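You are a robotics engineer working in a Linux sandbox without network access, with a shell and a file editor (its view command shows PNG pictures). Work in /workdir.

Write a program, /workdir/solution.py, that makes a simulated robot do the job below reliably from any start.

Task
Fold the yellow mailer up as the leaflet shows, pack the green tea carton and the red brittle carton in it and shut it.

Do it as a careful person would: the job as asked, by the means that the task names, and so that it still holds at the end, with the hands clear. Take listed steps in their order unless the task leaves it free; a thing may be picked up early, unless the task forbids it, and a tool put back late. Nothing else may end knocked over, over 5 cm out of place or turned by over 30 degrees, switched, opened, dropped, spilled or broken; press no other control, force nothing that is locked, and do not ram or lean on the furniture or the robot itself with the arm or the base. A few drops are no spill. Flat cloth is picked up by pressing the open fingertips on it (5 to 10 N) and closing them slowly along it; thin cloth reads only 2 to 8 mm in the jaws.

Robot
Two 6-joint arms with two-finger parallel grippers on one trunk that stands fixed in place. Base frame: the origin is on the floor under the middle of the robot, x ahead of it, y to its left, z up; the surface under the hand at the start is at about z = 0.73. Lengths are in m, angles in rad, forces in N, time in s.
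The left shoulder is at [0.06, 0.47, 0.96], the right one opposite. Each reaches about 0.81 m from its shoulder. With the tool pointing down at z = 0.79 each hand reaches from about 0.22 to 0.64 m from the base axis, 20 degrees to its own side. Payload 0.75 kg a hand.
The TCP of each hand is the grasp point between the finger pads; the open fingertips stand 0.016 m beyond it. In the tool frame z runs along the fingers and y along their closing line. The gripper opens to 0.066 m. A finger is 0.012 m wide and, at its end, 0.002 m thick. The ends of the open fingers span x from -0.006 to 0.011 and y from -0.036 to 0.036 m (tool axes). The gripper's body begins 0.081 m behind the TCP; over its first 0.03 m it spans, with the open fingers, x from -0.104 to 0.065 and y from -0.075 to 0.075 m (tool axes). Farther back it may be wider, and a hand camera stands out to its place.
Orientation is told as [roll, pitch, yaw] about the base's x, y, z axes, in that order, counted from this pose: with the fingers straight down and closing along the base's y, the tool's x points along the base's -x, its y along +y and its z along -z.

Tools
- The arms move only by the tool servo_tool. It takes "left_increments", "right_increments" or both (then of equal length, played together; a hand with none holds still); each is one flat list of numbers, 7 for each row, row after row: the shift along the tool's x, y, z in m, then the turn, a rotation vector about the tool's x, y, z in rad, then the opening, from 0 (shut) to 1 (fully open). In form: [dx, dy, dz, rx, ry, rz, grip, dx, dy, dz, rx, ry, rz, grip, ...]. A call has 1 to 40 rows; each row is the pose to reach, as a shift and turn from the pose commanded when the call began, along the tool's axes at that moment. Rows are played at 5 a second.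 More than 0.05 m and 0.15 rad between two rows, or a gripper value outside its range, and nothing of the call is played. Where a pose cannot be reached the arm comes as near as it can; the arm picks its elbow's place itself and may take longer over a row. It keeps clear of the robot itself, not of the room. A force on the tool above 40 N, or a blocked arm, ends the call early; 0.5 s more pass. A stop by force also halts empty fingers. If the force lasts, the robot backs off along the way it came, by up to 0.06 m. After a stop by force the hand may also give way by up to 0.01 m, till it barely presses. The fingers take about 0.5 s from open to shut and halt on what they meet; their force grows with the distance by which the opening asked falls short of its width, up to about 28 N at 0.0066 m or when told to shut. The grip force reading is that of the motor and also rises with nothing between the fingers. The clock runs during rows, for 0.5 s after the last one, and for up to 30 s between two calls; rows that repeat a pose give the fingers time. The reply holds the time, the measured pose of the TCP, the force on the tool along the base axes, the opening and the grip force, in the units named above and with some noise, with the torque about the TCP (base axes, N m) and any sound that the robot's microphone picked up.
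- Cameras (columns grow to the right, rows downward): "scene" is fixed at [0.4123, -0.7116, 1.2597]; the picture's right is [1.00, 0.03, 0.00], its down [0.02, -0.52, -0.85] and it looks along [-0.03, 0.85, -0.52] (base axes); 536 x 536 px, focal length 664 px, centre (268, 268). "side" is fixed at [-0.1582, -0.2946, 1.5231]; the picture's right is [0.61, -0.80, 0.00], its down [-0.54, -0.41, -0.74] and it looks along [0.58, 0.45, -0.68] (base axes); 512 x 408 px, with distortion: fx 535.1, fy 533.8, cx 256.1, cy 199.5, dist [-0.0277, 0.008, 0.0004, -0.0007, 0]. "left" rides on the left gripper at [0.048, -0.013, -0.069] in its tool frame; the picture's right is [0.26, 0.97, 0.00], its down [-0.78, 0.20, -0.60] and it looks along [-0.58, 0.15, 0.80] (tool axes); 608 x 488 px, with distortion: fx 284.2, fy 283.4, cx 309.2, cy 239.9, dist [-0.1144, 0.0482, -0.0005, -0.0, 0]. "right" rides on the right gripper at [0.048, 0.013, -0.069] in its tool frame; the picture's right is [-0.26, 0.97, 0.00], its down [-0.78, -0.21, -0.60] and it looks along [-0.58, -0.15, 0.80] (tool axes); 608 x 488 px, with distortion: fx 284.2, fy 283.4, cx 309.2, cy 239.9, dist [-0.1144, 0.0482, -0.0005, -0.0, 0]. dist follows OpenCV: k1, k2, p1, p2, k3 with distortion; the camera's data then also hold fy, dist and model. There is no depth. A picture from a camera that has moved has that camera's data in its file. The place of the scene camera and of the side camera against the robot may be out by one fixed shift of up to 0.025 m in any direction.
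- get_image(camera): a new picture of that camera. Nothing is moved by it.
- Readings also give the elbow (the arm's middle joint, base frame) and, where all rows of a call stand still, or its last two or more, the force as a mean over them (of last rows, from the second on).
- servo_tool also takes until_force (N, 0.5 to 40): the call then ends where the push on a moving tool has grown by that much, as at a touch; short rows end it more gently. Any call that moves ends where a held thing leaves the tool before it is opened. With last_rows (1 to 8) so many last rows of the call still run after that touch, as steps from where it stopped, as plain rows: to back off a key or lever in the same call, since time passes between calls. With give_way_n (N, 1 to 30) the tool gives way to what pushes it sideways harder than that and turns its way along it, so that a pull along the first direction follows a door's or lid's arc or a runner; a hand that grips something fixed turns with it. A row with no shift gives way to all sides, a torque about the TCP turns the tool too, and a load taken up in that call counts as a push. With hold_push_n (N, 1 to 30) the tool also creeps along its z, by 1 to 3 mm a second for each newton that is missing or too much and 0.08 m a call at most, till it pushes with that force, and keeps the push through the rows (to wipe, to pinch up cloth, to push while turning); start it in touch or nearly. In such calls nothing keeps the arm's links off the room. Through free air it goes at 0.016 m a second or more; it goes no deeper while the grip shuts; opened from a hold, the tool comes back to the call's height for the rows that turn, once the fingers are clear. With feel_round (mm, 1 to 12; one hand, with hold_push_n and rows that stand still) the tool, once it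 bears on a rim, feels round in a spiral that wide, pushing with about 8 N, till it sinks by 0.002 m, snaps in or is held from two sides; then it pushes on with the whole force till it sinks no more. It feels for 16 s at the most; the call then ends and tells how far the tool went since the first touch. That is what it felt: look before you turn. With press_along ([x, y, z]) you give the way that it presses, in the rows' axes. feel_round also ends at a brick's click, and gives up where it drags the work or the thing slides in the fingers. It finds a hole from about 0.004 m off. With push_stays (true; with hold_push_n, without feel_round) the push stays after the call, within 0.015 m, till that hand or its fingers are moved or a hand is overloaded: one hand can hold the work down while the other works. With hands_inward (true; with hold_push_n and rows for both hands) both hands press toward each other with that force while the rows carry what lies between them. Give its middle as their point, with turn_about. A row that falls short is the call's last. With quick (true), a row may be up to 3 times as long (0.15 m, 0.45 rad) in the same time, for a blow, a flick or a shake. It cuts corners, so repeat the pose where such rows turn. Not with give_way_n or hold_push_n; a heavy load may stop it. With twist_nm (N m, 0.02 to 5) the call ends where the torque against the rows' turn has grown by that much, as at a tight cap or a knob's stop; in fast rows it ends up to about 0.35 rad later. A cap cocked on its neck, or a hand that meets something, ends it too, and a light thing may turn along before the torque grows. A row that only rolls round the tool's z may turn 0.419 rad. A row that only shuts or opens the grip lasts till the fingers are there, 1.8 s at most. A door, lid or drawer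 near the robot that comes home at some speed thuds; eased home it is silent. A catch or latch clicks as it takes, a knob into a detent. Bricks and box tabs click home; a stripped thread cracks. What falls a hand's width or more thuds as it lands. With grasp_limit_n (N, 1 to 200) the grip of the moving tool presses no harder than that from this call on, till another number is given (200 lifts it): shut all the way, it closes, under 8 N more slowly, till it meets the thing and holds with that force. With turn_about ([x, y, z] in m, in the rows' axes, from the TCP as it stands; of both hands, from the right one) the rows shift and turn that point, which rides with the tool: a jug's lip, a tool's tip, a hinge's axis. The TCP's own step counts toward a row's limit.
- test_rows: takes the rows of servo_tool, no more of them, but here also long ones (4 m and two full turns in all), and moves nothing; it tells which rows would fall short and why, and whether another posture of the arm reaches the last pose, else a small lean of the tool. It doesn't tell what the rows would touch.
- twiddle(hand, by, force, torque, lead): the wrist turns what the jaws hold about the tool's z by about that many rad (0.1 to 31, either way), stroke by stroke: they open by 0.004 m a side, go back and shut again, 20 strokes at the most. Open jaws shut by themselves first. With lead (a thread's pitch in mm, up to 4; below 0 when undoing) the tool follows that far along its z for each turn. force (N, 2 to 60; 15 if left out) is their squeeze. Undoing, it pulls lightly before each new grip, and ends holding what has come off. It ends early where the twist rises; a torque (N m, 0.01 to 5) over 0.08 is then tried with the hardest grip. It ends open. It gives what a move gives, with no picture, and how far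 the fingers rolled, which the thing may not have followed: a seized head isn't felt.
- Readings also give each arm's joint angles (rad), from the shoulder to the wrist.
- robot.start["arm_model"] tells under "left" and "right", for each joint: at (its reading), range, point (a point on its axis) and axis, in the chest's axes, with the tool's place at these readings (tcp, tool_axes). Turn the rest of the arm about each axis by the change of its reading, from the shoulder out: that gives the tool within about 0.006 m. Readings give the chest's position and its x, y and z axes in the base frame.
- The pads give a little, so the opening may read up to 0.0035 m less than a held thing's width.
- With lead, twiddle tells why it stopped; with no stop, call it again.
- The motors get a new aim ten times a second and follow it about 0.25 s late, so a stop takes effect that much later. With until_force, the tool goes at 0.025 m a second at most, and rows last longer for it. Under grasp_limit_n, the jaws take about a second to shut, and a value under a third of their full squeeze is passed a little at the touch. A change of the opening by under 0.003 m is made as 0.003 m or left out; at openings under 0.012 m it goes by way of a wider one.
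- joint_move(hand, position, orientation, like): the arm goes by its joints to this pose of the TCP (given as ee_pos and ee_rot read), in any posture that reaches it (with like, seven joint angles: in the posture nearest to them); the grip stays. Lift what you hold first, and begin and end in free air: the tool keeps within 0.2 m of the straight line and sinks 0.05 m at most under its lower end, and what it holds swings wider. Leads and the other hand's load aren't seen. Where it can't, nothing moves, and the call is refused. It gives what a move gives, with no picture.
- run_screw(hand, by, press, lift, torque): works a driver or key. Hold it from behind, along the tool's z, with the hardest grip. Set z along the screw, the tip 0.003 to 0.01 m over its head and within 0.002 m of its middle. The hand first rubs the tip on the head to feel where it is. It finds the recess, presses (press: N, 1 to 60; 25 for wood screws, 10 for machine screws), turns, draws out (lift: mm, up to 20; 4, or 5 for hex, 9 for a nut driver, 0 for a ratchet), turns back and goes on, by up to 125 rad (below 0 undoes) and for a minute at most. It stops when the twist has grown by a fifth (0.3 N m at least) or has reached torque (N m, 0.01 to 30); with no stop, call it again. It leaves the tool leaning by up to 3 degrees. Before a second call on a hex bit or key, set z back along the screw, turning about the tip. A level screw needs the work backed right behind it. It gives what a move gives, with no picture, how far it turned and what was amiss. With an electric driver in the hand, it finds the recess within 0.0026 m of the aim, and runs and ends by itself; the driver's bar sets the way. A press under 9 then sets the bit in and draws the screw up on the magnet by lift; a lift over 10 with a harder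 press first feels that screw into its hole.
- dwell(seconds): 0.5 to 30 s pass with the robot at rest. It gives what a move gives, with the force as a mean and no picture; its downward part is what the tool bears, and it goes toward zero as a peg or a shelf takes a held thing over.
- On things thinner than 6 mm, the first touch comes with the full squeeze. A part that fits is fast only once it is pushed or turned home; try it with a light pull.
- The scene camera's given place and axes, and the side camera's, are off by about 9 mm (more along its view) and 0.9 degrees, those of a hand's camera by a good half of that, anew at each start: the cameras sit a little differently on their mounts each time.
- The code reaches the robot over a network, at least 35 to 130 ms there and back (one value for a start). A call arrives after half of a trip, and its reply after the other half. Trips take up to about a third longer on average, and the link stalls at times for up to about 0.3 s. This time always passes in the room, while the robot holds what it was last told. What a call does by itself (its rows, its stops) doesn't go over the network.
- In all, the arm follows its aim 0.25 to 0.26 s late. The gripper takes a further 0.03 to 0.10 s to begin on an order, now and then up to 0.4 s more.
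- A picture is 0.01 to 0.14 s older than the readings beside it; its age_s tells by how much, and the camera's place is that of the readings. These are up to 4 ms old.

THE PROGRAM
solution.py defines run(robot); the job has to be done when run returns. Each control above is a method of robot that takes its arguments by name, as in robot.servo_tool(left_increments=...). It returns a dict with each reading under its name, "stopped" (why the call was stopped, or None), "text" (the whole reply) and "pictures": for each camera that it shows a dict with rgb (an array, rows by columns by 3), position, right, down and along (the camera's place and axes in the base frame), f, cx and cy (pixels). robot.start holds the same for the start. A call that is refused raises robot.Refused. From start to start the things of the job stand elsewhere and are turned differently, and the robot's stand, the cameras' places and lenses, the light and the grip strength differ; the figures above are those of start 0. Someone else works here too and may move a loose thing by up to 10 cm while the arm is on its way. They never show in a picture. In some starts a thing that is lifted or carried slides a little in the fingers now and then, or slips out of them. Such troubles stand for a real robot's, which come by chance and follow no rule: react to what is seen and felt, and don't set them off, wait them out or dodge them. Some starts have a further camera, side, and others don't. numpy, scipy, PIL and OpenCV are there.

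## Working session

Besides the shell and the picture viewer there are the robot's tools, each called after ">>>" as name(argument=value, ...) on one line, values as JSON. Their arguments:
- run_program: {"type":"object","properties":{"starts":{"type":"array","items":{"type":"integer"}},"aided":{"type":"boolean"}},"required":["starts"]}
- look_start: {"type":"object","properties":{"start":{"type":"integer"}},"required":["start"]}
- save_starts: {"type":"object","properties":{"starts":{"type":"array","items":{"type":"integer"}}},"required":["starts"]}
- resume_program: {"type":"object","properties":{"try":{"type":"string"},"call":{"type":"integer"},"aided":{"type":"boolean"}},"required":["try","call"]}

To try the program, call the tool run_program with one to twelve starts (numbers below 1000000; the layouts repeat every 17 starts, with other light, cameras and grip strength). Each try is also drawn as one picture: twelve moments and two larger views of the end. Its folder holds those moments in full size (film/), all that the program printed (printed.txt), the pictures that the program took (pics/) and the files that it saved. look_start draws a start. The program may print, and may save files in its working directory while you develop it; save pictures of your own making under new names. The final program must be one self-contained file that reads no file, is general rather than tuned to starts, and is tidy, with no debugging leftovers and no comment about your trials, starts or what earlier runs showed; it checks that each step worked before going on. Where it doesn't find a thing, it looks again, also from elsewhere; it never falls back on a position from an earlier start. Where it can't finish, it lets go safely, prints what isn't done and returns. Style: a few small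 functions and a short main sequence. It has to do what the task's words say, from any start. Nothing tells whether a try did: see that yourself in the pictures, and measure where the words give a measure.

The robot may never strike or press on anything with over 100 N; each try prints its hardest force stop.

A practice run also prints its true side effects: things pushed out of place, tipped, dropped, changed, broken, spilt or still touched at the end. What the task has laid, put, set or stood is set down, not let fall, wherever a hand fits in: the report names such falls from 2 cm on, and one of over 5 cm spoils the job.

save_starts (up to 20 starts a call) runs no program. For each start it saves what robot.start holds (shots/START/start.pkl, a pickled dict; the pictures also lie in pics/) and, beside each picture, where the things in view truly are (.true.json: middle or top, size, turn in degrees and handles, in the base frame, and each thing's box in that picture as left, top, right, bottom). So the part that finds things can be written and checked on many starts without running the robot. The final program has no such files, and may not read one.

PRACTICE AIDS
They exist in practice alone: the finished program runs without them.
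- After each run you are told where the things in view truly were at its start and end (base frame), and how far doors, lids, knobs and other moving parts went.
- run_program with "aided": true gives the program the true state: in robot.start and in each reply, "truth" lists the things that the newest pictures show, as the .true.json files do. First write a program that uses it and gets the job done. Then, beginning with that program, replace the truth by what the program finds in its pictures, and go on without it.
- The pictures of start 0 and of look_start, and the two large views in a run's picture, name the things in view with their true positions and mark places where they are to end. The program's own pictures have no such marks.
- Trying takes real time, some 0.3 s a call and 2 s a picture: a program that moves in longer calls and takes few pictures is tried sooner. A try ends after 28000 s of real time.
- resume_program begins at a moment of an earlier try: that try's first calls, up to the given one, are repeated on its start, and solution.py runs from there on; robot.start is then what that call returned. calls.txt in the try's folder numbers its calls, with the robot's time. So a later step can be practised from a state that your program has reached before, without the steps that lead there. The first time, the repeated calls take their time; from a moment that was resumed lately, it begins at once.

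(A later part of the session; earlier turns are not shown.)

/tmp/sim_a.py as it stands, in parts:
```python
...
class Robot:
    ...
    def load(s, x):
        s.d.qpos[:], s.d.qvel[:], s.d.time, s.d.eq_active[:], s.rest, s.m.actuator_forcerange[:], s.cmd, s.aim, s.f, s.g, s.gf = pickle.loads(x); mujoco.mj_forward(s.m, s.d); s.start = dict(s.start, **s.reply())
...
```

```bash
cd /workdir && for k in 18 20 23 24 25 28 30 31 33; do echo "= $k"; ./lg 050_start$k 3 3 | grep -A1 "hold\|swung\|pried" | grep -v "^--" | sed -E 's/ vs [-0-9,]+//; s/SEE [0-9]+ [0-9.]+/SEE/; s/^[0-9]+ +(t[0-9]+ )?//' | cut -c1-90 | tr '\n' ';' ; echo; done; python3 - <<'E'
import pickle, numpy as np
np.set_printoptions(precision=1, suppress=True, linewidth=200)
ALL = pickle.load(open('/tmp/all.pkl','rb'))
for k, ns in ((19,(50,60,61,83)),(32,(81,104,105,130))):
    for r in ALL[f'runs/050_start{k}','right']:
        if r['n'] in ns: print(k, r['n'], 'err', (r['T'][:3,3]-r['want'][:3,3])*1000, 'e', (r['aim']-r['q'])*1000, 'lead', r['lead']*1000, 'q', np.int_(r['q']*57.3), 'F', r['contact_force'])
E
```

```text
= 18
hold err 8,-6,2 w0 F 3,0,26 | 341,122 4 | ;SEE 338,122,4 moved 3,2,2 ;pried err -3,6,-9 w66 F -2,7,-1 | 340,122 4 | LLW 38;SEE 338,122,4 moved 1,0,0 LLW 14;hold err 10,-3,3 w0 F -5,-8,33 | 344,134 2 | LLW 14;SEE 341,133,2 moved 3,12,-2 ;swung err 5,-1,4 w66 F 6,0,-6 | 345,134 2 | BW 101 lid 5.4 LLW 16;SEE 342,133,2 moved 1,-1,0 BW 50 lid 1(5);
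= 20
hold err -1,2,3 w0 F -6,-7,25 | 303,123 2 | ;SEE 305,123,2 moved 0,1,0 ;pried err -12,-12,-8 w66 F 0,0,-4 | 303,123 2 | LLW 6.1;SEE 305,123,2 moved 0,0,0 LLW 6;pried err -7,-4,-8 w66 F 1,4,-4 | 303,123 2 | LLW 51;SEE 305,123,2 moved 0,0,0 LLW 23;hold err 2,2,5 w0 F -3,-10,27 | 304,126 2 | LLW 23;SEE 306,127,1 moved 1,3,0 ;swung err 17,8,4 w66 F 6,7,1 | 315,121 -5 tilt 2 | BW 97 lid 4.1 LLW 95 RLW -3.9;SEE 318,121,-7 moved 12,-6,-8 BW 49 LLW 52;
= 23
hold err -1,1,2 w0 F 3,2,20 | 326,119 0 | ;SEE 328,121,1 moved 0,0,0 ;pried err -3,5,-9 w66 F -2,6,-2 | 326,119 0 | LLW 39;SEE 329,122,1 moved 1,1,0 LLW 15;hold err 2,0,3 w0 F -2,-7,24 | 326,120 0 | LLW 15;SEE 329,123,0 moved 0,1,0 ;swung err 17,10,3 w66 F 6,6,-7 | 333,117 -5 tilt 1 | BW 102 lid 4.9 LLW 17 RLW -9.9;SEE 339,117,-7 moved 10,-5,-7 BW 51 lid 1(5);
= 24
hold err -1,1,2 w0 F -1,-4,25 | 334,123 1 | ;SEE 333,120,1 moved 1,0,0 ;pried err -2,6,-10 w66 F -1,7,-1 | 333,122 1 | LLW 38;SEE 332,120,1 moved 0,-1,0 LLW 15;hold err 1,0,2 w0 F -4,-10,27 | 333,123 1 | LLW 14;SEE 333,121,1 moved 1,1,0 ;swung err 8,2,5 w66 F 5,1,-5 | 339,121 -2 | BW 103 lid 5.5 RLW -8.8;SEE 338,119,-2 moved 5,-2,-3 BW 52 lid 1(6) RLW -1(-9);
= 25
hold err -1,1,3 w0 F -10,-10,28 | 323,120 -1 | ;SEE 327,122,-1 moved 1,1,0 ;pried err -4,7,-10 w66 F -2,7,-1 | 322,118 -1 | LLW 36;SEE 326,120,-1 moved -1,-2,1 LLW 13;hold err 1,0,4 w0 F -4,-9,27 | 323,121 -1 | LLW 13;SEE 326,123,-1 moved 0,2,0 ;swung err 7,3,2 w66 F 5,1,-6 | 327,119 -4 | BW 104 lid 5.1 LLW 15 RLW -7.5;SEE 330,121,-3 moved 4,-2,-3 BW 52 lid 1(5) RLW -0(-8);
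= 28
hold err -2,4,3 w0 F -2,-3,25 | 338,127 1 | ;SEE 335,124,0 moved 1,0,0 ;pried err -2,8,-11 w66 F 6,4,-1 | 337,125 1 | LLW 33;SEE 335,123,1 moved -1,-2,1 LLW 11;hold err 0,3,5 w0 F -4,-11,28 | 337,127 1 | LLW 11;SEE 335,126,0 moved 0,3,0 ;swung err 8,3,2 w66 F 6,1,-6 | 341,126 -1 | BW 101 lid 5.0 LLW 13 RLW -6.0;SEE 337,126,-1 moved 3,0,-2 BW 51 lid 1(5) RLW -1(-6);
= 30
hold err -2,2,3 w0 F -5,-6,24 | 340,120 2 | ;SEE 336,120,2 moved 1,0,0 ;pried err -2,8,-10 w66 F -1,7,-2 | 339,119 3 | LLW 34;SEE 335,119,2 moved -1,-1,0 LLW 14;hold err 2,1,5 w0 F -4,-8,26 | 340,121 2 | LLW 13;SEE 335,121,2 moved 1,2,0 ;swung err 10,3,4 w66 F 6,2,-4 | 344,119 -1 | BW 102 lid 5.1 LLW 15 RLW -8.6;SEE 340,120,-1 moved 4,-1,-3 BW 51 lid 1(5) RLW -1(-9);
= 31
hold err -2,1,2 w0 F -9,-11,26 | 301,128 1 | ;SEE 306,127,1 moved 0,0,0 ;pried err -1,6,-6 w66 F 0,5,-2 | 301,127 1 | LLW 40;SEE 305,126,2 moved -1,-1,0 LLW 16;hold err 1,1,3 w0 F -4,-9,26 | 301,128 1 | LLW 15;SEE 305,128,2 moved 0,2,0 ;swung err 10,2,3 w66 F 5,1,1 | 306,126 -2 | BW 104 lid 4.5 RLW -7.7;SEE 311,125,-2 moved 5,-2,-3 BW 52 lid 1(4) RLW -1(-8);
= 33
hold err -1,1,2 w0 F -6,-8,24 | 326,124 -1 | ;SEE 321,121,-2 moved 2,1,0 ;pried err -4,8,-12 w66 F -1,7,-2 | 325,122 -1 | LLW 35;SEE 320,119,-1 moved -1,-2,1 LLW 12;hold err 1,3,4 w0 F -2,-5,22 | 325,123 -1 | LLW 12;SEE 320,120,-1 moved 0,1,0 ;swung err 8,4,4 w66 F 4,1,-4 | 329,121 -3 | BW 102 lid 5.2 LLW 14 RLW -7.3;SEE 324,118,-4 moved 4,-2,-3 BW 52 lid 1(5) RLW -1(-7);
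19 50 err [ 5.7 -3.8  3.2] e [14.1 61.9 35.5 12.6 17.8 -5.6] lead [ 6.  11.  -7.   2.8 -2.   4. ] q [ 42  57  66  28  21 137] F [-5.6, -4.7, 29.8]
19 60 err [ -0.8  -7.  -12.4] e [ -1.4 -33.1   2.3  32.3  -0.4 -18.2] lead [ -6. -11.   7.   3.  -2.  -4.] q [ 41  46  80  33  20 131] F [7.5, 8.1, -5.3]
19 61 err [ 5.6 -1.8  3.7] e [ 12.9  60.6  19.8 -44.1 -14.   52.1] lead [ 6. 11. -7.  3. -2. -4.] q [  58   46   95  103   16 -123] F [-3.3, -10.5, 34.7]
19 83 err [3.1 1.7 3.8] e [  5.5  56.4  30.3 -16.9 -14.1  12. ] lead [ 6. 11. -7.  3. -2. -4.] q [  60   45   97  110   15 -128] F [-0.1, -4.8, 26.2]
32 81 err [ 5.9 -3.7  2.6] e [ 11.9  60.5  36.9  38.6  18.6 -33.7] lead [ 6.  11.  -7.   3.  -2.   1.1] q [ 44  56  68  28  21 139] F [-8.9, -9.4, 28.9]
32 104 err [  1.2  -7.3 -13. ] e [  1.8 -37.8   9.2  31.8  -4.1 -13.1] lead [ -6. -11.   7.   3.  -2.  -4.] q [ 43  46  82  34  20 132] F [8.0, 7.0, -4.3]
32 105 err [ 7.7 -1.2  3.6] e [ 15.2  57.9  28.2 -10.  -11.7  13.6] lead [ 6. 11. -7.  3. -2. -4.] q [  60   45   95  104   16 -121] F [-2.6, -10.9, 36.5]
32 130 err [0.8 0.1 3.8] e [  6.4  60.4  23.5   6.4 -21.1 -16.7] lead [ 6. 11. -7.  3. -2. -4.] q [  61   44   97  108   16 -124] F [-2.5, -8.5, 27.6]
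```

```bash
cd /workdir && wc -l p/*.py && cat p/a_geom.py p/b_arm.py
```

```text
   132 p/a_geom.py
   141 p/b_arm.py
   278 p/c_see.py
   153 p/d_cell.py
   111 p/dev.py
   111 p/e_moves.py
   258 p/f_fold.py
   133 p/g_pack.py
   163 p/h_shut.py
    66 p/m_main.py
    24 p/x1.py
    22 p/x10.py
    21 p/x11.py
    35 p/x12.py
    52 p/x13.py
     7 p/x14.py
    28 p/x15.py
    17 p/x16.py
    29 p/x17.py
    26 p/x18.py
     2 p/x19.py
    17 p/x2.py
    13 p/x20.py
    12 p/x21.py
     7 p/x22.py
    22 p/x3.py
    31 p/x4.py
    20 p/x5.py
    36 p/x6.py
    32 p/x7.py
     7 p/x8.py
     9 p/x9.py
  2015 total
"""Folds the yellow mailer, packs the two cartons in it and shuts it.

The mailer's frame has its origin under the middle of the floor panel, x toward the lid and y to
the left. Places on the mailer are given in mm and degrees for its left half and mirrored for the right.
"""
import re
from collections import namedtuple
from contextlib import suppress
from copy import copy
from functools import partial
from itertools import product

import cv2
import numpy as np
from scipy.optimize import least_squares
from scipy.spatial.transform import Rotation

TABLE = 0.73
BOARD = 2.6
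OPENING = 0.066
SIDES = {'left': 1, 'right': -1}
OTHER = {'left': 'right', 'right': 'left'}


class Trouble(Exception):
    """A step did not work out."""


def check(condition, complaint):
    if not condition:
        raise Trouble(complaint)


# ---------------------------------------------------------------- geometry

def exp(vector):
    return cv2.Rodrigues(np.asarray(vector, float))[0]


def log(matrix):
    return Rotation.from_matrix(matrix).as_rotvec()


def pose(place=(0, 0, 0), turn=np.eye(3)):
    result = np.eye(4)
    result[:3, :3], result[:3, 3] = turn, place
    return result


def inv(frame):
    return pose(-frame[:3, :3].T @ frame[:3, 3], frame[:3, :3].T)


def apply(frame, points):
    return np.asarray(points) @ frame[:3, :3].T + frame[:3, 3]


def gap(a, b):
    """Shift and turn that lead from pose b to pose a."""
    return np.r_[a[:3, 3] - b[:3, 3], log(a[:3, :3] @ b[:3, :3].T)]


def moved(frame, change):
    return pose(frame[:3, 3] + change[:3], exp(change[3:]) @ frame[:3, :3])


def unit(vectors):
    return vectors / (np.linalg.norm(vectors, axis=-1, keepdims=True) + 1e-12)


def about(axis, degrees, point=(0, 0, 0)):
    """The turn about an axis through a point (mm)."""
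    turn, point = exp(np.radians(degrees) * np.asarray(axis)), np.asarray(point) / 1000
    return pose(point - turn @ point, turn)


def on_table(x, y, degrees):
    return pose([x, y, TABLE], exp([0, 0, np.radians(degrees)]))


def heading(frame):
    return np.degrees(np.arctan2(frame[1, 0], frame[0, 0]))


# ---------------------------------------------------------------- the mailer

Panel = namedtuple('Panel', 'parent hinge axis outline')


def both_halves(half):
    return half + [(x, -y) for x, y in reversed(half)]


def make_panels():
    panels = {
        'floor': Panel(None, None, None, both_halves([(-56.5, 93.2), (56.5, 93.2)])),
        'front wall': Panel('floor', (-56.5, 0), (0, 1, 0), both_halves(
            [(-110.5, 0.1), (-112, 5.3), (-115.8, 9.1), (-121, 10.5), (-121, 90), (-56.5, 90)])),
        'back wall': Panel('floor', (56.5, 0), (0, -1, 0), both_halves([(56.5, 90), (121.5, 90)])),
        'lid': Panel('back wall', (121.5, 0), (0, -1, 0), both_halves([(121.5, 82), (231.4, 82)])),
        'tuck flap': Panel('lid', (231.4, 0), (0, -1, 0), both_halves(
            [(231.4, 77.5), (269, 77.5), (279.5, 74.7), (287.2, 67), (290, 56.5)]))}
    ear = [(60, 90), (60, 138), (63, 142), (104, 142), (117, 117), (119, 90)]
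    inner = [(-53.8, 165), (-51, 228.4), (-40, 228.4), (-38.5, 231), (-21, 231), (-19.5, 228.4)]
    inner += [(-x, y) for x, y in reversed(inner)]
    for side, sign in SIDES.items():
        for name, parent, outline in (
                ('front ear', 'front wall', [(-x, y) for x, y in reversed(ear)]),
                ('back ear', 'back wall', ear),
                ('outer wall', 'floor', [(-57.5, 93.2), (-57.5, 158.3), (57.5, 158.3), (57.5, 93.2)]),
                ('wall top', side + ' outer wall', [(-53.8, 158.3), (-53.8, 165), (53.8, 165), (53.8, 158.3)]),
                ('inner wall', side + ' wall top', inner),
                ('lid wing', 'lid', [(124.6, 82), (127.5, 95), (134.6, 108), (147.8, 122), (170, 138),
                                     (205, 138), (224, 82)])):
            outline = [(x, sign * y) for x, y in outline][::sign]
            panels[f'{side} {name}'] = Panel(parent, (0, outline[0][1]), (sign, 0, 0), outline)
    return panels


PANELS = make_panels()
CREASES = list(PANELS)[1:]


def panel_frames(place, angles):
    """For each panel, the frame that takes points of the flat blank to where they are now."""
    frames = {'floor': place}
    for name in CREASES:
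        parent, hinge, axis, _ = PANELS[name]
        frames[name] = frames[parent] @ about(axis, angles.get(name, 0), (*hinge, BOARD / 2))
    return frames


# ---------------------------------------------------------------- the arms

JOINTS = [0, 1, 3, 4, 5, 6]
STIFFNESS = np.array([100, 265, 227, 40, 80, 20.])
PLAY = np.array([.006, .011, .007, .003, .002, .004])
SAG = np.array([0, -.007, .002, 0, 0, 0])
POINTING_DOWN = np.diag([-1., 1., -1.])

Key = namedtuple('Key', 'pose grip push step')


def camera_pose(picture):
    axes = np.array([picture['right'], picture['down'], picture['along']]).T
    return pose(picture['position'], Rotation.from_matrix(axes).as_matrix())


class Arm:
    """One arm's kinematics, its calibration and what it was last told."""

    def __init__(self, start, side):
        model, chest = start['arm_model'][side], np.array(start['chest position'])
        self.side = side
        self.home = np.array(model['at'])[JOINTS]
        self.limits = np.array(model['range'])[JOINTS].T + [[0.02], [-0.02]]
        self.points = np.array(model['point'])[JOINTS] + chest
        self.axes = unit(np.array(model['axis'])[JOINTS])
        self.tool = pose(model['tcp'] + chest, Rotation.from_matrix(np.array(model['tool_axes']).T).as_matrix())
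        self.offsets = np.zeros(6)
        self.grip = min(1., start[side + '_width'] / OPENING)
        self.read(start)
        self.restart()
        self.mount = self.stated_mount = inv(self.reading) @ camera_pose(start['pictures'][side])

    def read(self, reply):
        turn = Rotation.from_euler('xyz', reply[self.side + '_ee_rot']).as_matrix() @ POINTING_DOWN
        self.reading = pose(reply[self.side + '_ee_pos'], turn)
        self.joints = self.solve(self.reading, np.array(reply[self.side + '_joint angles'])[JOINTS], 0.1)[0]
        self.width = reply[self.side + '_width']

    def restart(self):
        """Takes the measured pose as the commanded one."""
        self.command, self.goal = self.reading, self.joints + self.offsets
        self.lead, self.push = np.zeros(6), np.zeros(3)

    def chain(self, joints):
        """The tool's pose and the Jacobian."""
        frame, points, axes = np.eye(4), [], []
        for point, axis, angle in zip(self.points, self.axes, joints - self.home):
            points.append(apply(frame, point))
            axes.append(frame[:3, :3] @ axis)
            turn = exp(axis * angle)
            frame = frame @ pose(point - turn @ point, turn)
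        frame = frame @ self.tool
        return frame, np.r_[np.cross(axes, frame[:3, 3] - points).T, np.transpose(axes)]

    def forward(self, joints):
        return self.chain(joints)[0]

    def solve(self, target, joints, slack=0.):
        """The joints for a pose, near the given ones, and whether they reach it."""
        for _ in range(50):
            frame, jacobian = self.chain(joints)
            miss = gap(target, frame)
            if np.abs(miss).max() < 1e-5:
                return joints, True
            change = np.linalg.solve(jacobian.T @ jacobian + 1e-5 * np.eye(6), jacobian.T @ miss)
            joints = joints + change * min(1, 0.3 / np.abs(change).max())
            joints = np.clip(joints, self.limits[0] - slack, self.limits[1] + slack)
        return joints, False

    def posture(self, target):
        """Joints for a pose with the wrist bent down, whatever the present ones are."""
        for swing, roll in product((0, SIDES[self.side] * 1.2), (0, 2, -2)):
            joints, reached = self.solve(target, np.array([0.9, 0.5, 1.2, swing, 1.2, roll]))
            if reached and abs(joints[3]) < 2.2 and joints[4] > -0.3:
                return joints
        raise Trouble(f'the {self.side} hand cannot reach {target[:3, 3].round(3)}')

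    def where(self):
        return self.forward(self.joints + self.offsets)

    def route(self, keys):
        """Rows (joints, grip, push) through the keys: straight, or by the joints for a key with no step."""
        rows, joints, grip, push = [], self.goal, self.grip, self.push
        for key in keys:
            begin = self.forward(joints)
            if key.step is None:
                way = [joints, self.posture(key.pose)]
            else:
                way, change = [joints], gap(key.pose, begin)
                sizes = np.linalg.norm([change[:3] / key.step, change[3:] / 0.12, (key.push - push) / 8], axis=1)
                count = max(1, int(np.ceil(sizes.max())))
                for part in np.outer(np.arange(1, count + 1) / count, change):
                    reached, found = self.solve(moved(begin, part), way[-1])
                    check(found, f'the {self.side} hand cannot reach {key.pose[:3, 3].round(3)}')
                    way.append(reached)
            way = [row for a, b in zip(way, way[1:]) for row in self.between(a, b)]
            for part, row in zip(np.arange(1, len(way) + 1) / len(way), way):
                rows.append((row, grip + part * (key.grip - grip), push + part * (key.push - push)))
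            joints, grip, push = rows[-1]
        return rows

    def between(self, a, b):
        """Evenly spaced joints from a to b, close enough for the rows' limits."""
        for count in range(max(1, int(np.abs(b - a).max() / 0.2)), 200):
            way = np.linspace(a, b, count + 1)
            poses = [self.forward(joints) for joints in way]
            steps = np.array([gap(p, q) for p, q in zip(poses, poses[1:])])
            if np.linalg.norm(steps[:, :3], axis=1).max() < 0.038 and np.linalg.norm(steps[:, 3:], axis=1).max() < 0.125:
                break
        return list(way[1:])

    def rejoin(self, rows):
        return [(joints, *rows[0][1:]) for joints in self.between(self.goal, rows[0][0])] + rows[1:]

    def increments(self, rows):
        """The rows as servo_tool takes them, led on for the joints' friction, their sag and the push."""
        numbers, origin = [], inv(self.command)
        for joints, self.grip, self.push in rows:
            self.lead = np.clip(self.lead + 3 * (joints - self.goal), -PLAY, PLAY)
            self.goal = joints
            strain = self.chain(joints)[1][:3].T @ self.push / STIFFNESS
            change = gap(self.forward(joints - self.offsets + self.lead + SAG + strain), self.command)
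            excess = np.linalg.norm([change[:3] / 0.048, change[3:] / 0.145], axis=1).max()
            self.command = moved(self.command, change / max(1, excess))
            step = origin @ self.command
            numbers += [*step[:3, 3], *log(step[:3, :3]), np.clip(self.grip, 0, 1)]
        return [float(number) for number in numbers]


def key(side, frame, tip, toward, lean, spin=0, grip=0., finger=0, push=(0, 0, 0), step=12):
    """A pose of the hand with a fingertip at a place (mm) in a frame; mirrored for the right side.

    The fingers point down, leaning toward an azimuth. With spin 0 or 180 the jaws lie in the plane of
    the lean, and finger is 1 for the lower tip, -1 for the upper one and 0 for the middle between them.
    """
    mirror = np.diag([1, SIDES[side], 1])
    turn = (about((0, 0, 1), toward - 90) @ about((1, 0, 0), lean))[:3, :3] @ POINTING_DOWN @ exp([0, 0, np.radians(spin)])
    point = np.array([0.003, -finger * np.cos(np.radians(spin)) * (grip * OPENING / 2 + 0.0005), 0.016])
    local = pose(mirror @ (np.array(tip) / 1000 - turn @ point), mirror @ turn @ mirror)
    return Key(frame @ local, grip, frame[:3, :3] @ mirror @ push, step and step / 1000)
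```

```bash
cd /workdir && cat p/d_cell.py p/e_moves.py
```

```text
# ---------------------------------------------------------------- the cell

class Cell:
    """The robot and what is known of the mailer."""

    def __init__(self, robot):
        self.robot, self.reply = robot, robot.start
        self.arms = {side: Arm(robot.start, side) for side in SIDES}
        self.place, self.angles = None, dict.fromkeys(CREASES, 0.)
        self.clicks, self.attempt = 0, 0
        self.fixed = {name: camera_pose(picture) for name, picture in robot.start['pictures'].items() if name not in SIDES}

    def view(self, camera, doubt=(0.002, 0.005)):
        picture = self.robot.get_image(camera=camera)['pictures'][camera]
        frame = self.fixed[camera] if camera in self.fixed else self.arms[camera].where() @ self.arms[camera].mount
        return View(picture, frame, doubt)

    def frames(self, **changes):
        return panel_frames(self.place, {**self.angles, **changes})

    def play(self, rows, options):
        """Plays rows for one hand or both. Gives why they were stopped, if they were."""
        earlier = {side: copy(arm) for side, arm in self.arms.items()}
        numbers = {side + '_increments': self.arms[side].increments(rows[side]) for side in rows}
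        try:
            self.reply = self.robot.servo_tool(**numbers, **options)
        except self.robot.Refused as refusal:
            self.arms = earlier
            raise Trouble(refusal) from refusal
        self.clicks += self.reply['text'].count('click')
        stop = self.reply['stopped'] or ('out of reach' in self.reply['text'] and 'a pose is out of reach')
        for arm in self.arms.values():
            arm.read(self.reply)
            if stop:
                arm.restart()
        return stop

    def move(self, carrying=False, options=None, **keys):
        """Takes one hand or both through their keys."""
        routes = {side: self.arms[side].route(way) for side, way in keys.items()}
        while any(routes.values()):
            count = min(40, max(map(len, routes.values())))
            rows = {side: (route + route[-1:] * count)[:count] for side, route in routes.items() if route}
            stop = self.play(rows, options or {})
            if stop:
                check('left the tool' in stop and not carrying, stop)
                count = int(re.search(r'row (\d+)', self.reply['text']).group(1))
            routes = {side: routes[side][count:] for side in rows}
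            if stop:
                routes = {side: self.arms[side].rejoin(route or rows[side][-1:]) for side, route in routes.items()}


# ---------------------------------------------------------------- calibration

FLAT = dict.fromkeys(CREASES, 0.)
RIGID = np.full(6 + len(CREASES), 1e-6)
NARROWING = (0.02, 0.014, 0.01, 0.006, 0.004, 0.0025, 0.0015, 0.0015)
CALIBRATION_POSES = (((0.02, 0.14, 0.19), -80, 25, 180), ((0, 0.13, 0.09), -90, 35, 115), ((0.04, 0.14, 0.08), -85, 45, -130),
                     ((-0.01, 0.15, 0.11), -140, 20, -155), ((0.06, 0.14, 0.07), -100, 62, -100), ((0.02, 0.15, 0.11), -75, 18, 140))
Sighting = namedtuple('Sighting', 'side joints camera weights')


def place_camera(view, place, search):
    """The pose of a view's camera in the frame of the flat blank, and the weights of its errors."""
    starts = [place] + ([seek([view], FLAT)] if search else [])
    best = max((fit([view], start, FLAT, RIGID, NARROWING) for start in starts), key=lambda found: found.score)
    check(best.score > 15 and best.share > 0.5, 'the flat mailer is not seen clearly')
    spread = np.linalg.inv(best.information[-6:, -6:]) + np.diag(np.repeat([0.0004, 0.002], 3) ** 2)
    return inv(best.place) @ best.cameras[0], np.linalg.cholesky(np.linalg.inv(spread)).T


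def adjust_arms(cell, sightings, place):
    """Finds the joint offsets, the camera mounts and the blank's place that explain the sightings."""
    spread = np.r_[np.tile([.015, .015, .015, .05, .04, .05, .004, .004, .009, .008, .008, .008], 2), .03, .03, .05]

    def misses(scaled):
        values = scaled * spread
        for arm, own in zip(cell.arms.values(), values[:24].reshape(2, 12)):
            arm.offsets, arm.mount = own[:6], arm.stated_mount @ pose(own[6:9], exp(own[9:]))
        cell.place = moved(place, np.r_[values[24:26], 0, 0, 0, values[26]])
        return np.concatenate([scaled] + [
            weights @ gap(cell.arms[side].forward(joints + cell.arms[side].offsets) @ cell.arms[side].mount, cell.place @ camera)
            for side, joints, camera, weights in sightings])
    before = {side: arm.offsets for side, arm in cell.arms.items()}
    left_over = misses(least_squares(misses, np.zeros(len(spread)), loss='soft_l1', f_scale=2).x)[len(spread):]
    for side, arm in cell.arms.items():
        arm.goal = arm.goal + arm.offsets - before[side]
    return np.sqrt(np.mean(left_over.reshape(-1, 6) ** 2, axis=1))


def calibrate(cell):
    """Looks at the flat blank from several poses to learn where the hands and the cameras truly are."""
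    place = cell.place = seek([cell.view(camera) for camera in (*cell.fixed, *SIDES)], FLAT)
    middle = pose([np.clip(place[0, 3], 0.32, 0.36), np.clip(place[1, 3], 0.08, 0.13), TABLE])
    sightings = []
    for number, (tip, *posture) in enumerate(CALIBRATION_POSES):
        cell.move(**{side: [key(side, middle, np.array(tip) * 1000, *posture, grip=1, step=None)] for side in SIDES})
        for side, arm in cell.arms.items():
            view = cell.view(side, (0.012, 0.05) if number < 2 else (0.005, 0.02))
            with suppress(Trouble):
                sightings.append(Sighting(side, arm.joints, *place_camera(view, cell.place, number < 2)))
        misfit = adjust_arms(cell, sightings, place); note('misfit', misfit.round(1))
    for side in SIDES:
        agreeing = sum(sighting.side == side and miss < 3 for sighting, miss in zip(sightings, misfit))
        check(agreeing >= 5, f'the views from the {side} hand do not agree')
    for name in list(cell.fixed):
        try:
            cell.fixed[name] = cell.place @ place_camera(cell.view(name, (0.015, 0.015)), cell.place, True)[0]
        except Trouble:
            del cell.fixed[name]; note('dropped', name)


# ---------------------------------------------------------------- keeping track of the mailer

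def support(views, found, angles):
    """How well edges and outlines in the views agree with the mailer at these angles."""
    frames = panel_frames(found.place, angles)
    return rate(views, found.cameras, frames, 0.004)[0] + sum(view.cover(frames, camera) for view, camera in zip(views, found.cameras)) / 2


def recognise(views, place, angles, loose):
    """Fits the mailer to the views; the loose creases may have any angle."""
    doubt = np.r_[0.02, 0.02, 0.0005, 0.003, 0.003, 0.1, np.radians([1 + min(5, abs(angles[name]) / 3) for name in CREASES])]
    found = fit(views, place, angles, doubt, NARROWING, loose)
    if found.share < 0.6:
        other = fit(views, seek(views, angles), angles, doubt, NARROWING, loose)
        found = max(found, other, key=lambda one: one.score)
    if not loose:
        return found
    bent = dict(found.angles)
    for crease in loose:
        def merit(degrees):
            return support(views, found, {**bent, crease: degrees}) - abs(degrees - angles[crease]) / 20
        bent[crease] = max(range(-20, 91, 5), key=merit)
        doubt[6 + CREASES.index(crease)] = 0.1
    return fit(views, found.place, bent, doubt, NARROWING[3:])


def survey(cell, side, *loose):
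    """Looks where the mailer is, as this side's hand sees it above all, and how its creases are bent."""
    views = [cell.view(side, (0.001, 0.004)), cell.view(OTHER[side], (0.0025, 0.006))]
    views += [cell.view(name, (0.003, 0.001)) for name in cell.fixed]
    found = recognise(views, cell.place, cell.angles, loose); logged(cell, views, loose, found)
    check(found.score > 15, 'the mailer is not seen clearly')
    cell.place, cell.angles = on_table(*found.place[:2, 3], heading(found.place)), found.angles


def lies_at(cell, target, slack):
    """Whether no corner of the mailer's floor is more than about the slack (m) from its place at the target."""
    miss = np.abs(gap(cell.place, target))
    return miss[:2].max() < slack and miss[5] < 6 * slack


# ---------------------------------------------------------------- moving the hands and the mailer

UP = np.array([0., 0., 1.])
GENTLE, FIRM = {'grasp_limit_n': 7}, {'grasp_limit_n': 200}


def swung(panel, point, angles):
    """Where a point of the flat blank (mm) lies in the mailer's frame at these crease angles."""
    return apply(panel_frames(np.eye(4), angles)[panel], np.array(point) / 1000) * 1000


def backed(held, distance):
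    """A key, drawn back along the fingers (mm)."""
    return held._replace(pose=held.pose @ pose((0, 0, -distance / 1000)))


def shifted(cell, side, shift, step=30):
    """A key that shifts a hand (mm, along the base axes) and eases its push."""
    arm = cell.arms[side]
    return Key(pose(np.array(shift) / 1000) @ arm.forward(arm.goal), arm.grip, np.zeros(3), step / 1000)


def away(cell, side, distance=100):
    """Keys that ease a hand's push and draw it straight back along its fingers."""
    here = shifted(cell, side, (0, 0, 0))
    return [here, backed(here, distance)]


def beside(cell, side, spin=180, y=180):
    return key(side, cell.place, (0, y, 130), -90, 40, spin, step=None)


def aloft(cell, side):
    """A key high beside the mailer, from which the hand's camera sees it."""
    return key(side, cell.place, (-10, 190, 170), -85, 32, 180, 1, step=None)


def press(cell, side, x, y, toward, lean, spin, grip=0., force=22):
    """Keys that hold the blank down with the fingertips."""
    def at(height, **more):
        return key(side, cell.place, (x, y + (height - BOARD) * np.tan(np.radians(lean)) / 2, height), toward, lean, spin, grip, **more)
    return [at(90, step=None), at(12, step=30), at(BOARD, step=5), at(BOARD, push=-UP * force)]


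def drag(cell, target):
    """Slides the blank over the table under the fingertips of both hands."""
    here = cell.place

    def tip(side, place, height):
        spots = [np.array([x, SIDES[side] * y, height]) / 1000 for x, y in ((0, 130), (85, 120), (185, 115))]
        clear = [spot for spot in spots if apply(here, spot)[0] > max(0.275, here[0, 3] - 0.045)]
        return apply(place, (clear or spots[-1:])[0])

    def at(side, place, height, push=(0, 0, 0), step=12):
        return key(side, pose(tip(side, place, height)), (0, 0, 0), -90, 25 if side == 'left' else 42, 180, push=push, step=step)
    cell.move(**{side: [at(side, here, 90, step=None)] for side in SIDES})
    ways = {side: [at(side, here, 14, step=38), at(side, here, BOARD, step=4), at(side, here, BOARD, -UP * 7)] for side in SIDES}
    for side, way in ways.items():
        shift = (tip(side, target, 0) - tip(side, here, 0)) * (1, SIDES[side], 1)
        pull = 2.5 * shift / max(np.linalg.norm(shift), 0.01) - UP * 7
        way += [at(side, moved(here, part * gap(target, here)), BOARD, pull, 30) for part in np.linspace(0, 1, 13)[1:]]
        way += [way[-1], at(side, target, BOARD, -UP * 4), at(side, target, BOARD), at(side, target, 90, step=30)]
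    cell.move(**ways)
    cell.place = target
    survey(cell, 'left')


def bring(cell, target, slack=0.008):
    """Drags the blank until it lies at the target."""
    for _ in range(4):
        if not lies_at(cell, target, slack):
            drag(cell, target)
    check(lies_at(cell, target, slack), 'the mailer does not slide into place')


def pinch_front_wall(cell, side, height=0., grip=0., force=12., **more):
    return key(side, cell.place, (-56.5, 42, 42 + height), -90, 32, -90, grip, push=-UP * force, **more)


def pinched(cell, side):
    return 0.0008 < cell.arms[side].width < 0.007


def hold_box(cell, side, target, slack):
    """Pinches the front wall, slides the mailer to the target if need be, and holds it down there."""
    way = [pinch_front_wall(cell, side, 60, 0.7, 0, step=None), pinch_front_wall(cell, side, 0, 0.7, 0, step=20)]
    cell.move(options=FIRM, **{side: way + [pinch_front_wall(cell, side, 0, grip, 0) for grip in (0.3, 0, 0, 0)]}); say(cell, 'pinch', side)
    check(pinched(cell, side), 'the front wall is not in the fingers')
    if not lies_at(cell, target, slack):
        cell.place = target
    cell.move(**{side: [pinch_front_wall(cell, side, force=0), pinch_front_wall(cell, side)]})


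def leave_front_wall(cell, side):
    return [pinch_front_wall(cell, side, 0, grip, 0) for grip in (0, 0.3, 0.6, 0.6)] + [pinch_front_wall(cell, side, 60, 0.6, 0, step=25)]


def slide_box(cell, target, slack):
    """Slides the folded box to the target by its front wall, reaching in under the lid."""
    def at(grip, back=0., **more):
        return backed(key('left', cell.place, (-56.5, 48, 48), -90, 40, -90, grip, **more), back)
    for _ in range(2):
        if not lies_at(cell, target, slack):
            cell.move(options=FIRM, left=[at(0.6, 80, step=None), at(0.6, step=20)] + [at(grip) for grip in (0.3, 0, 0, 0)]); say(cell, 'pinch', 'left')
            check(pinched(cell, 'left'), 'the front wall is not in the fingers')
            cell.place = target
            cell.move(left=[at(grip) for grip in (0, 0, 0, 0.3, 0.6, 0.6)] + [at(0.6, 80, step=25), beside(cell, 'left')])
            survey(cell, 'left')
    check(lies_at(cell, target, 2 * slack), 'the box does not slide into place')
```

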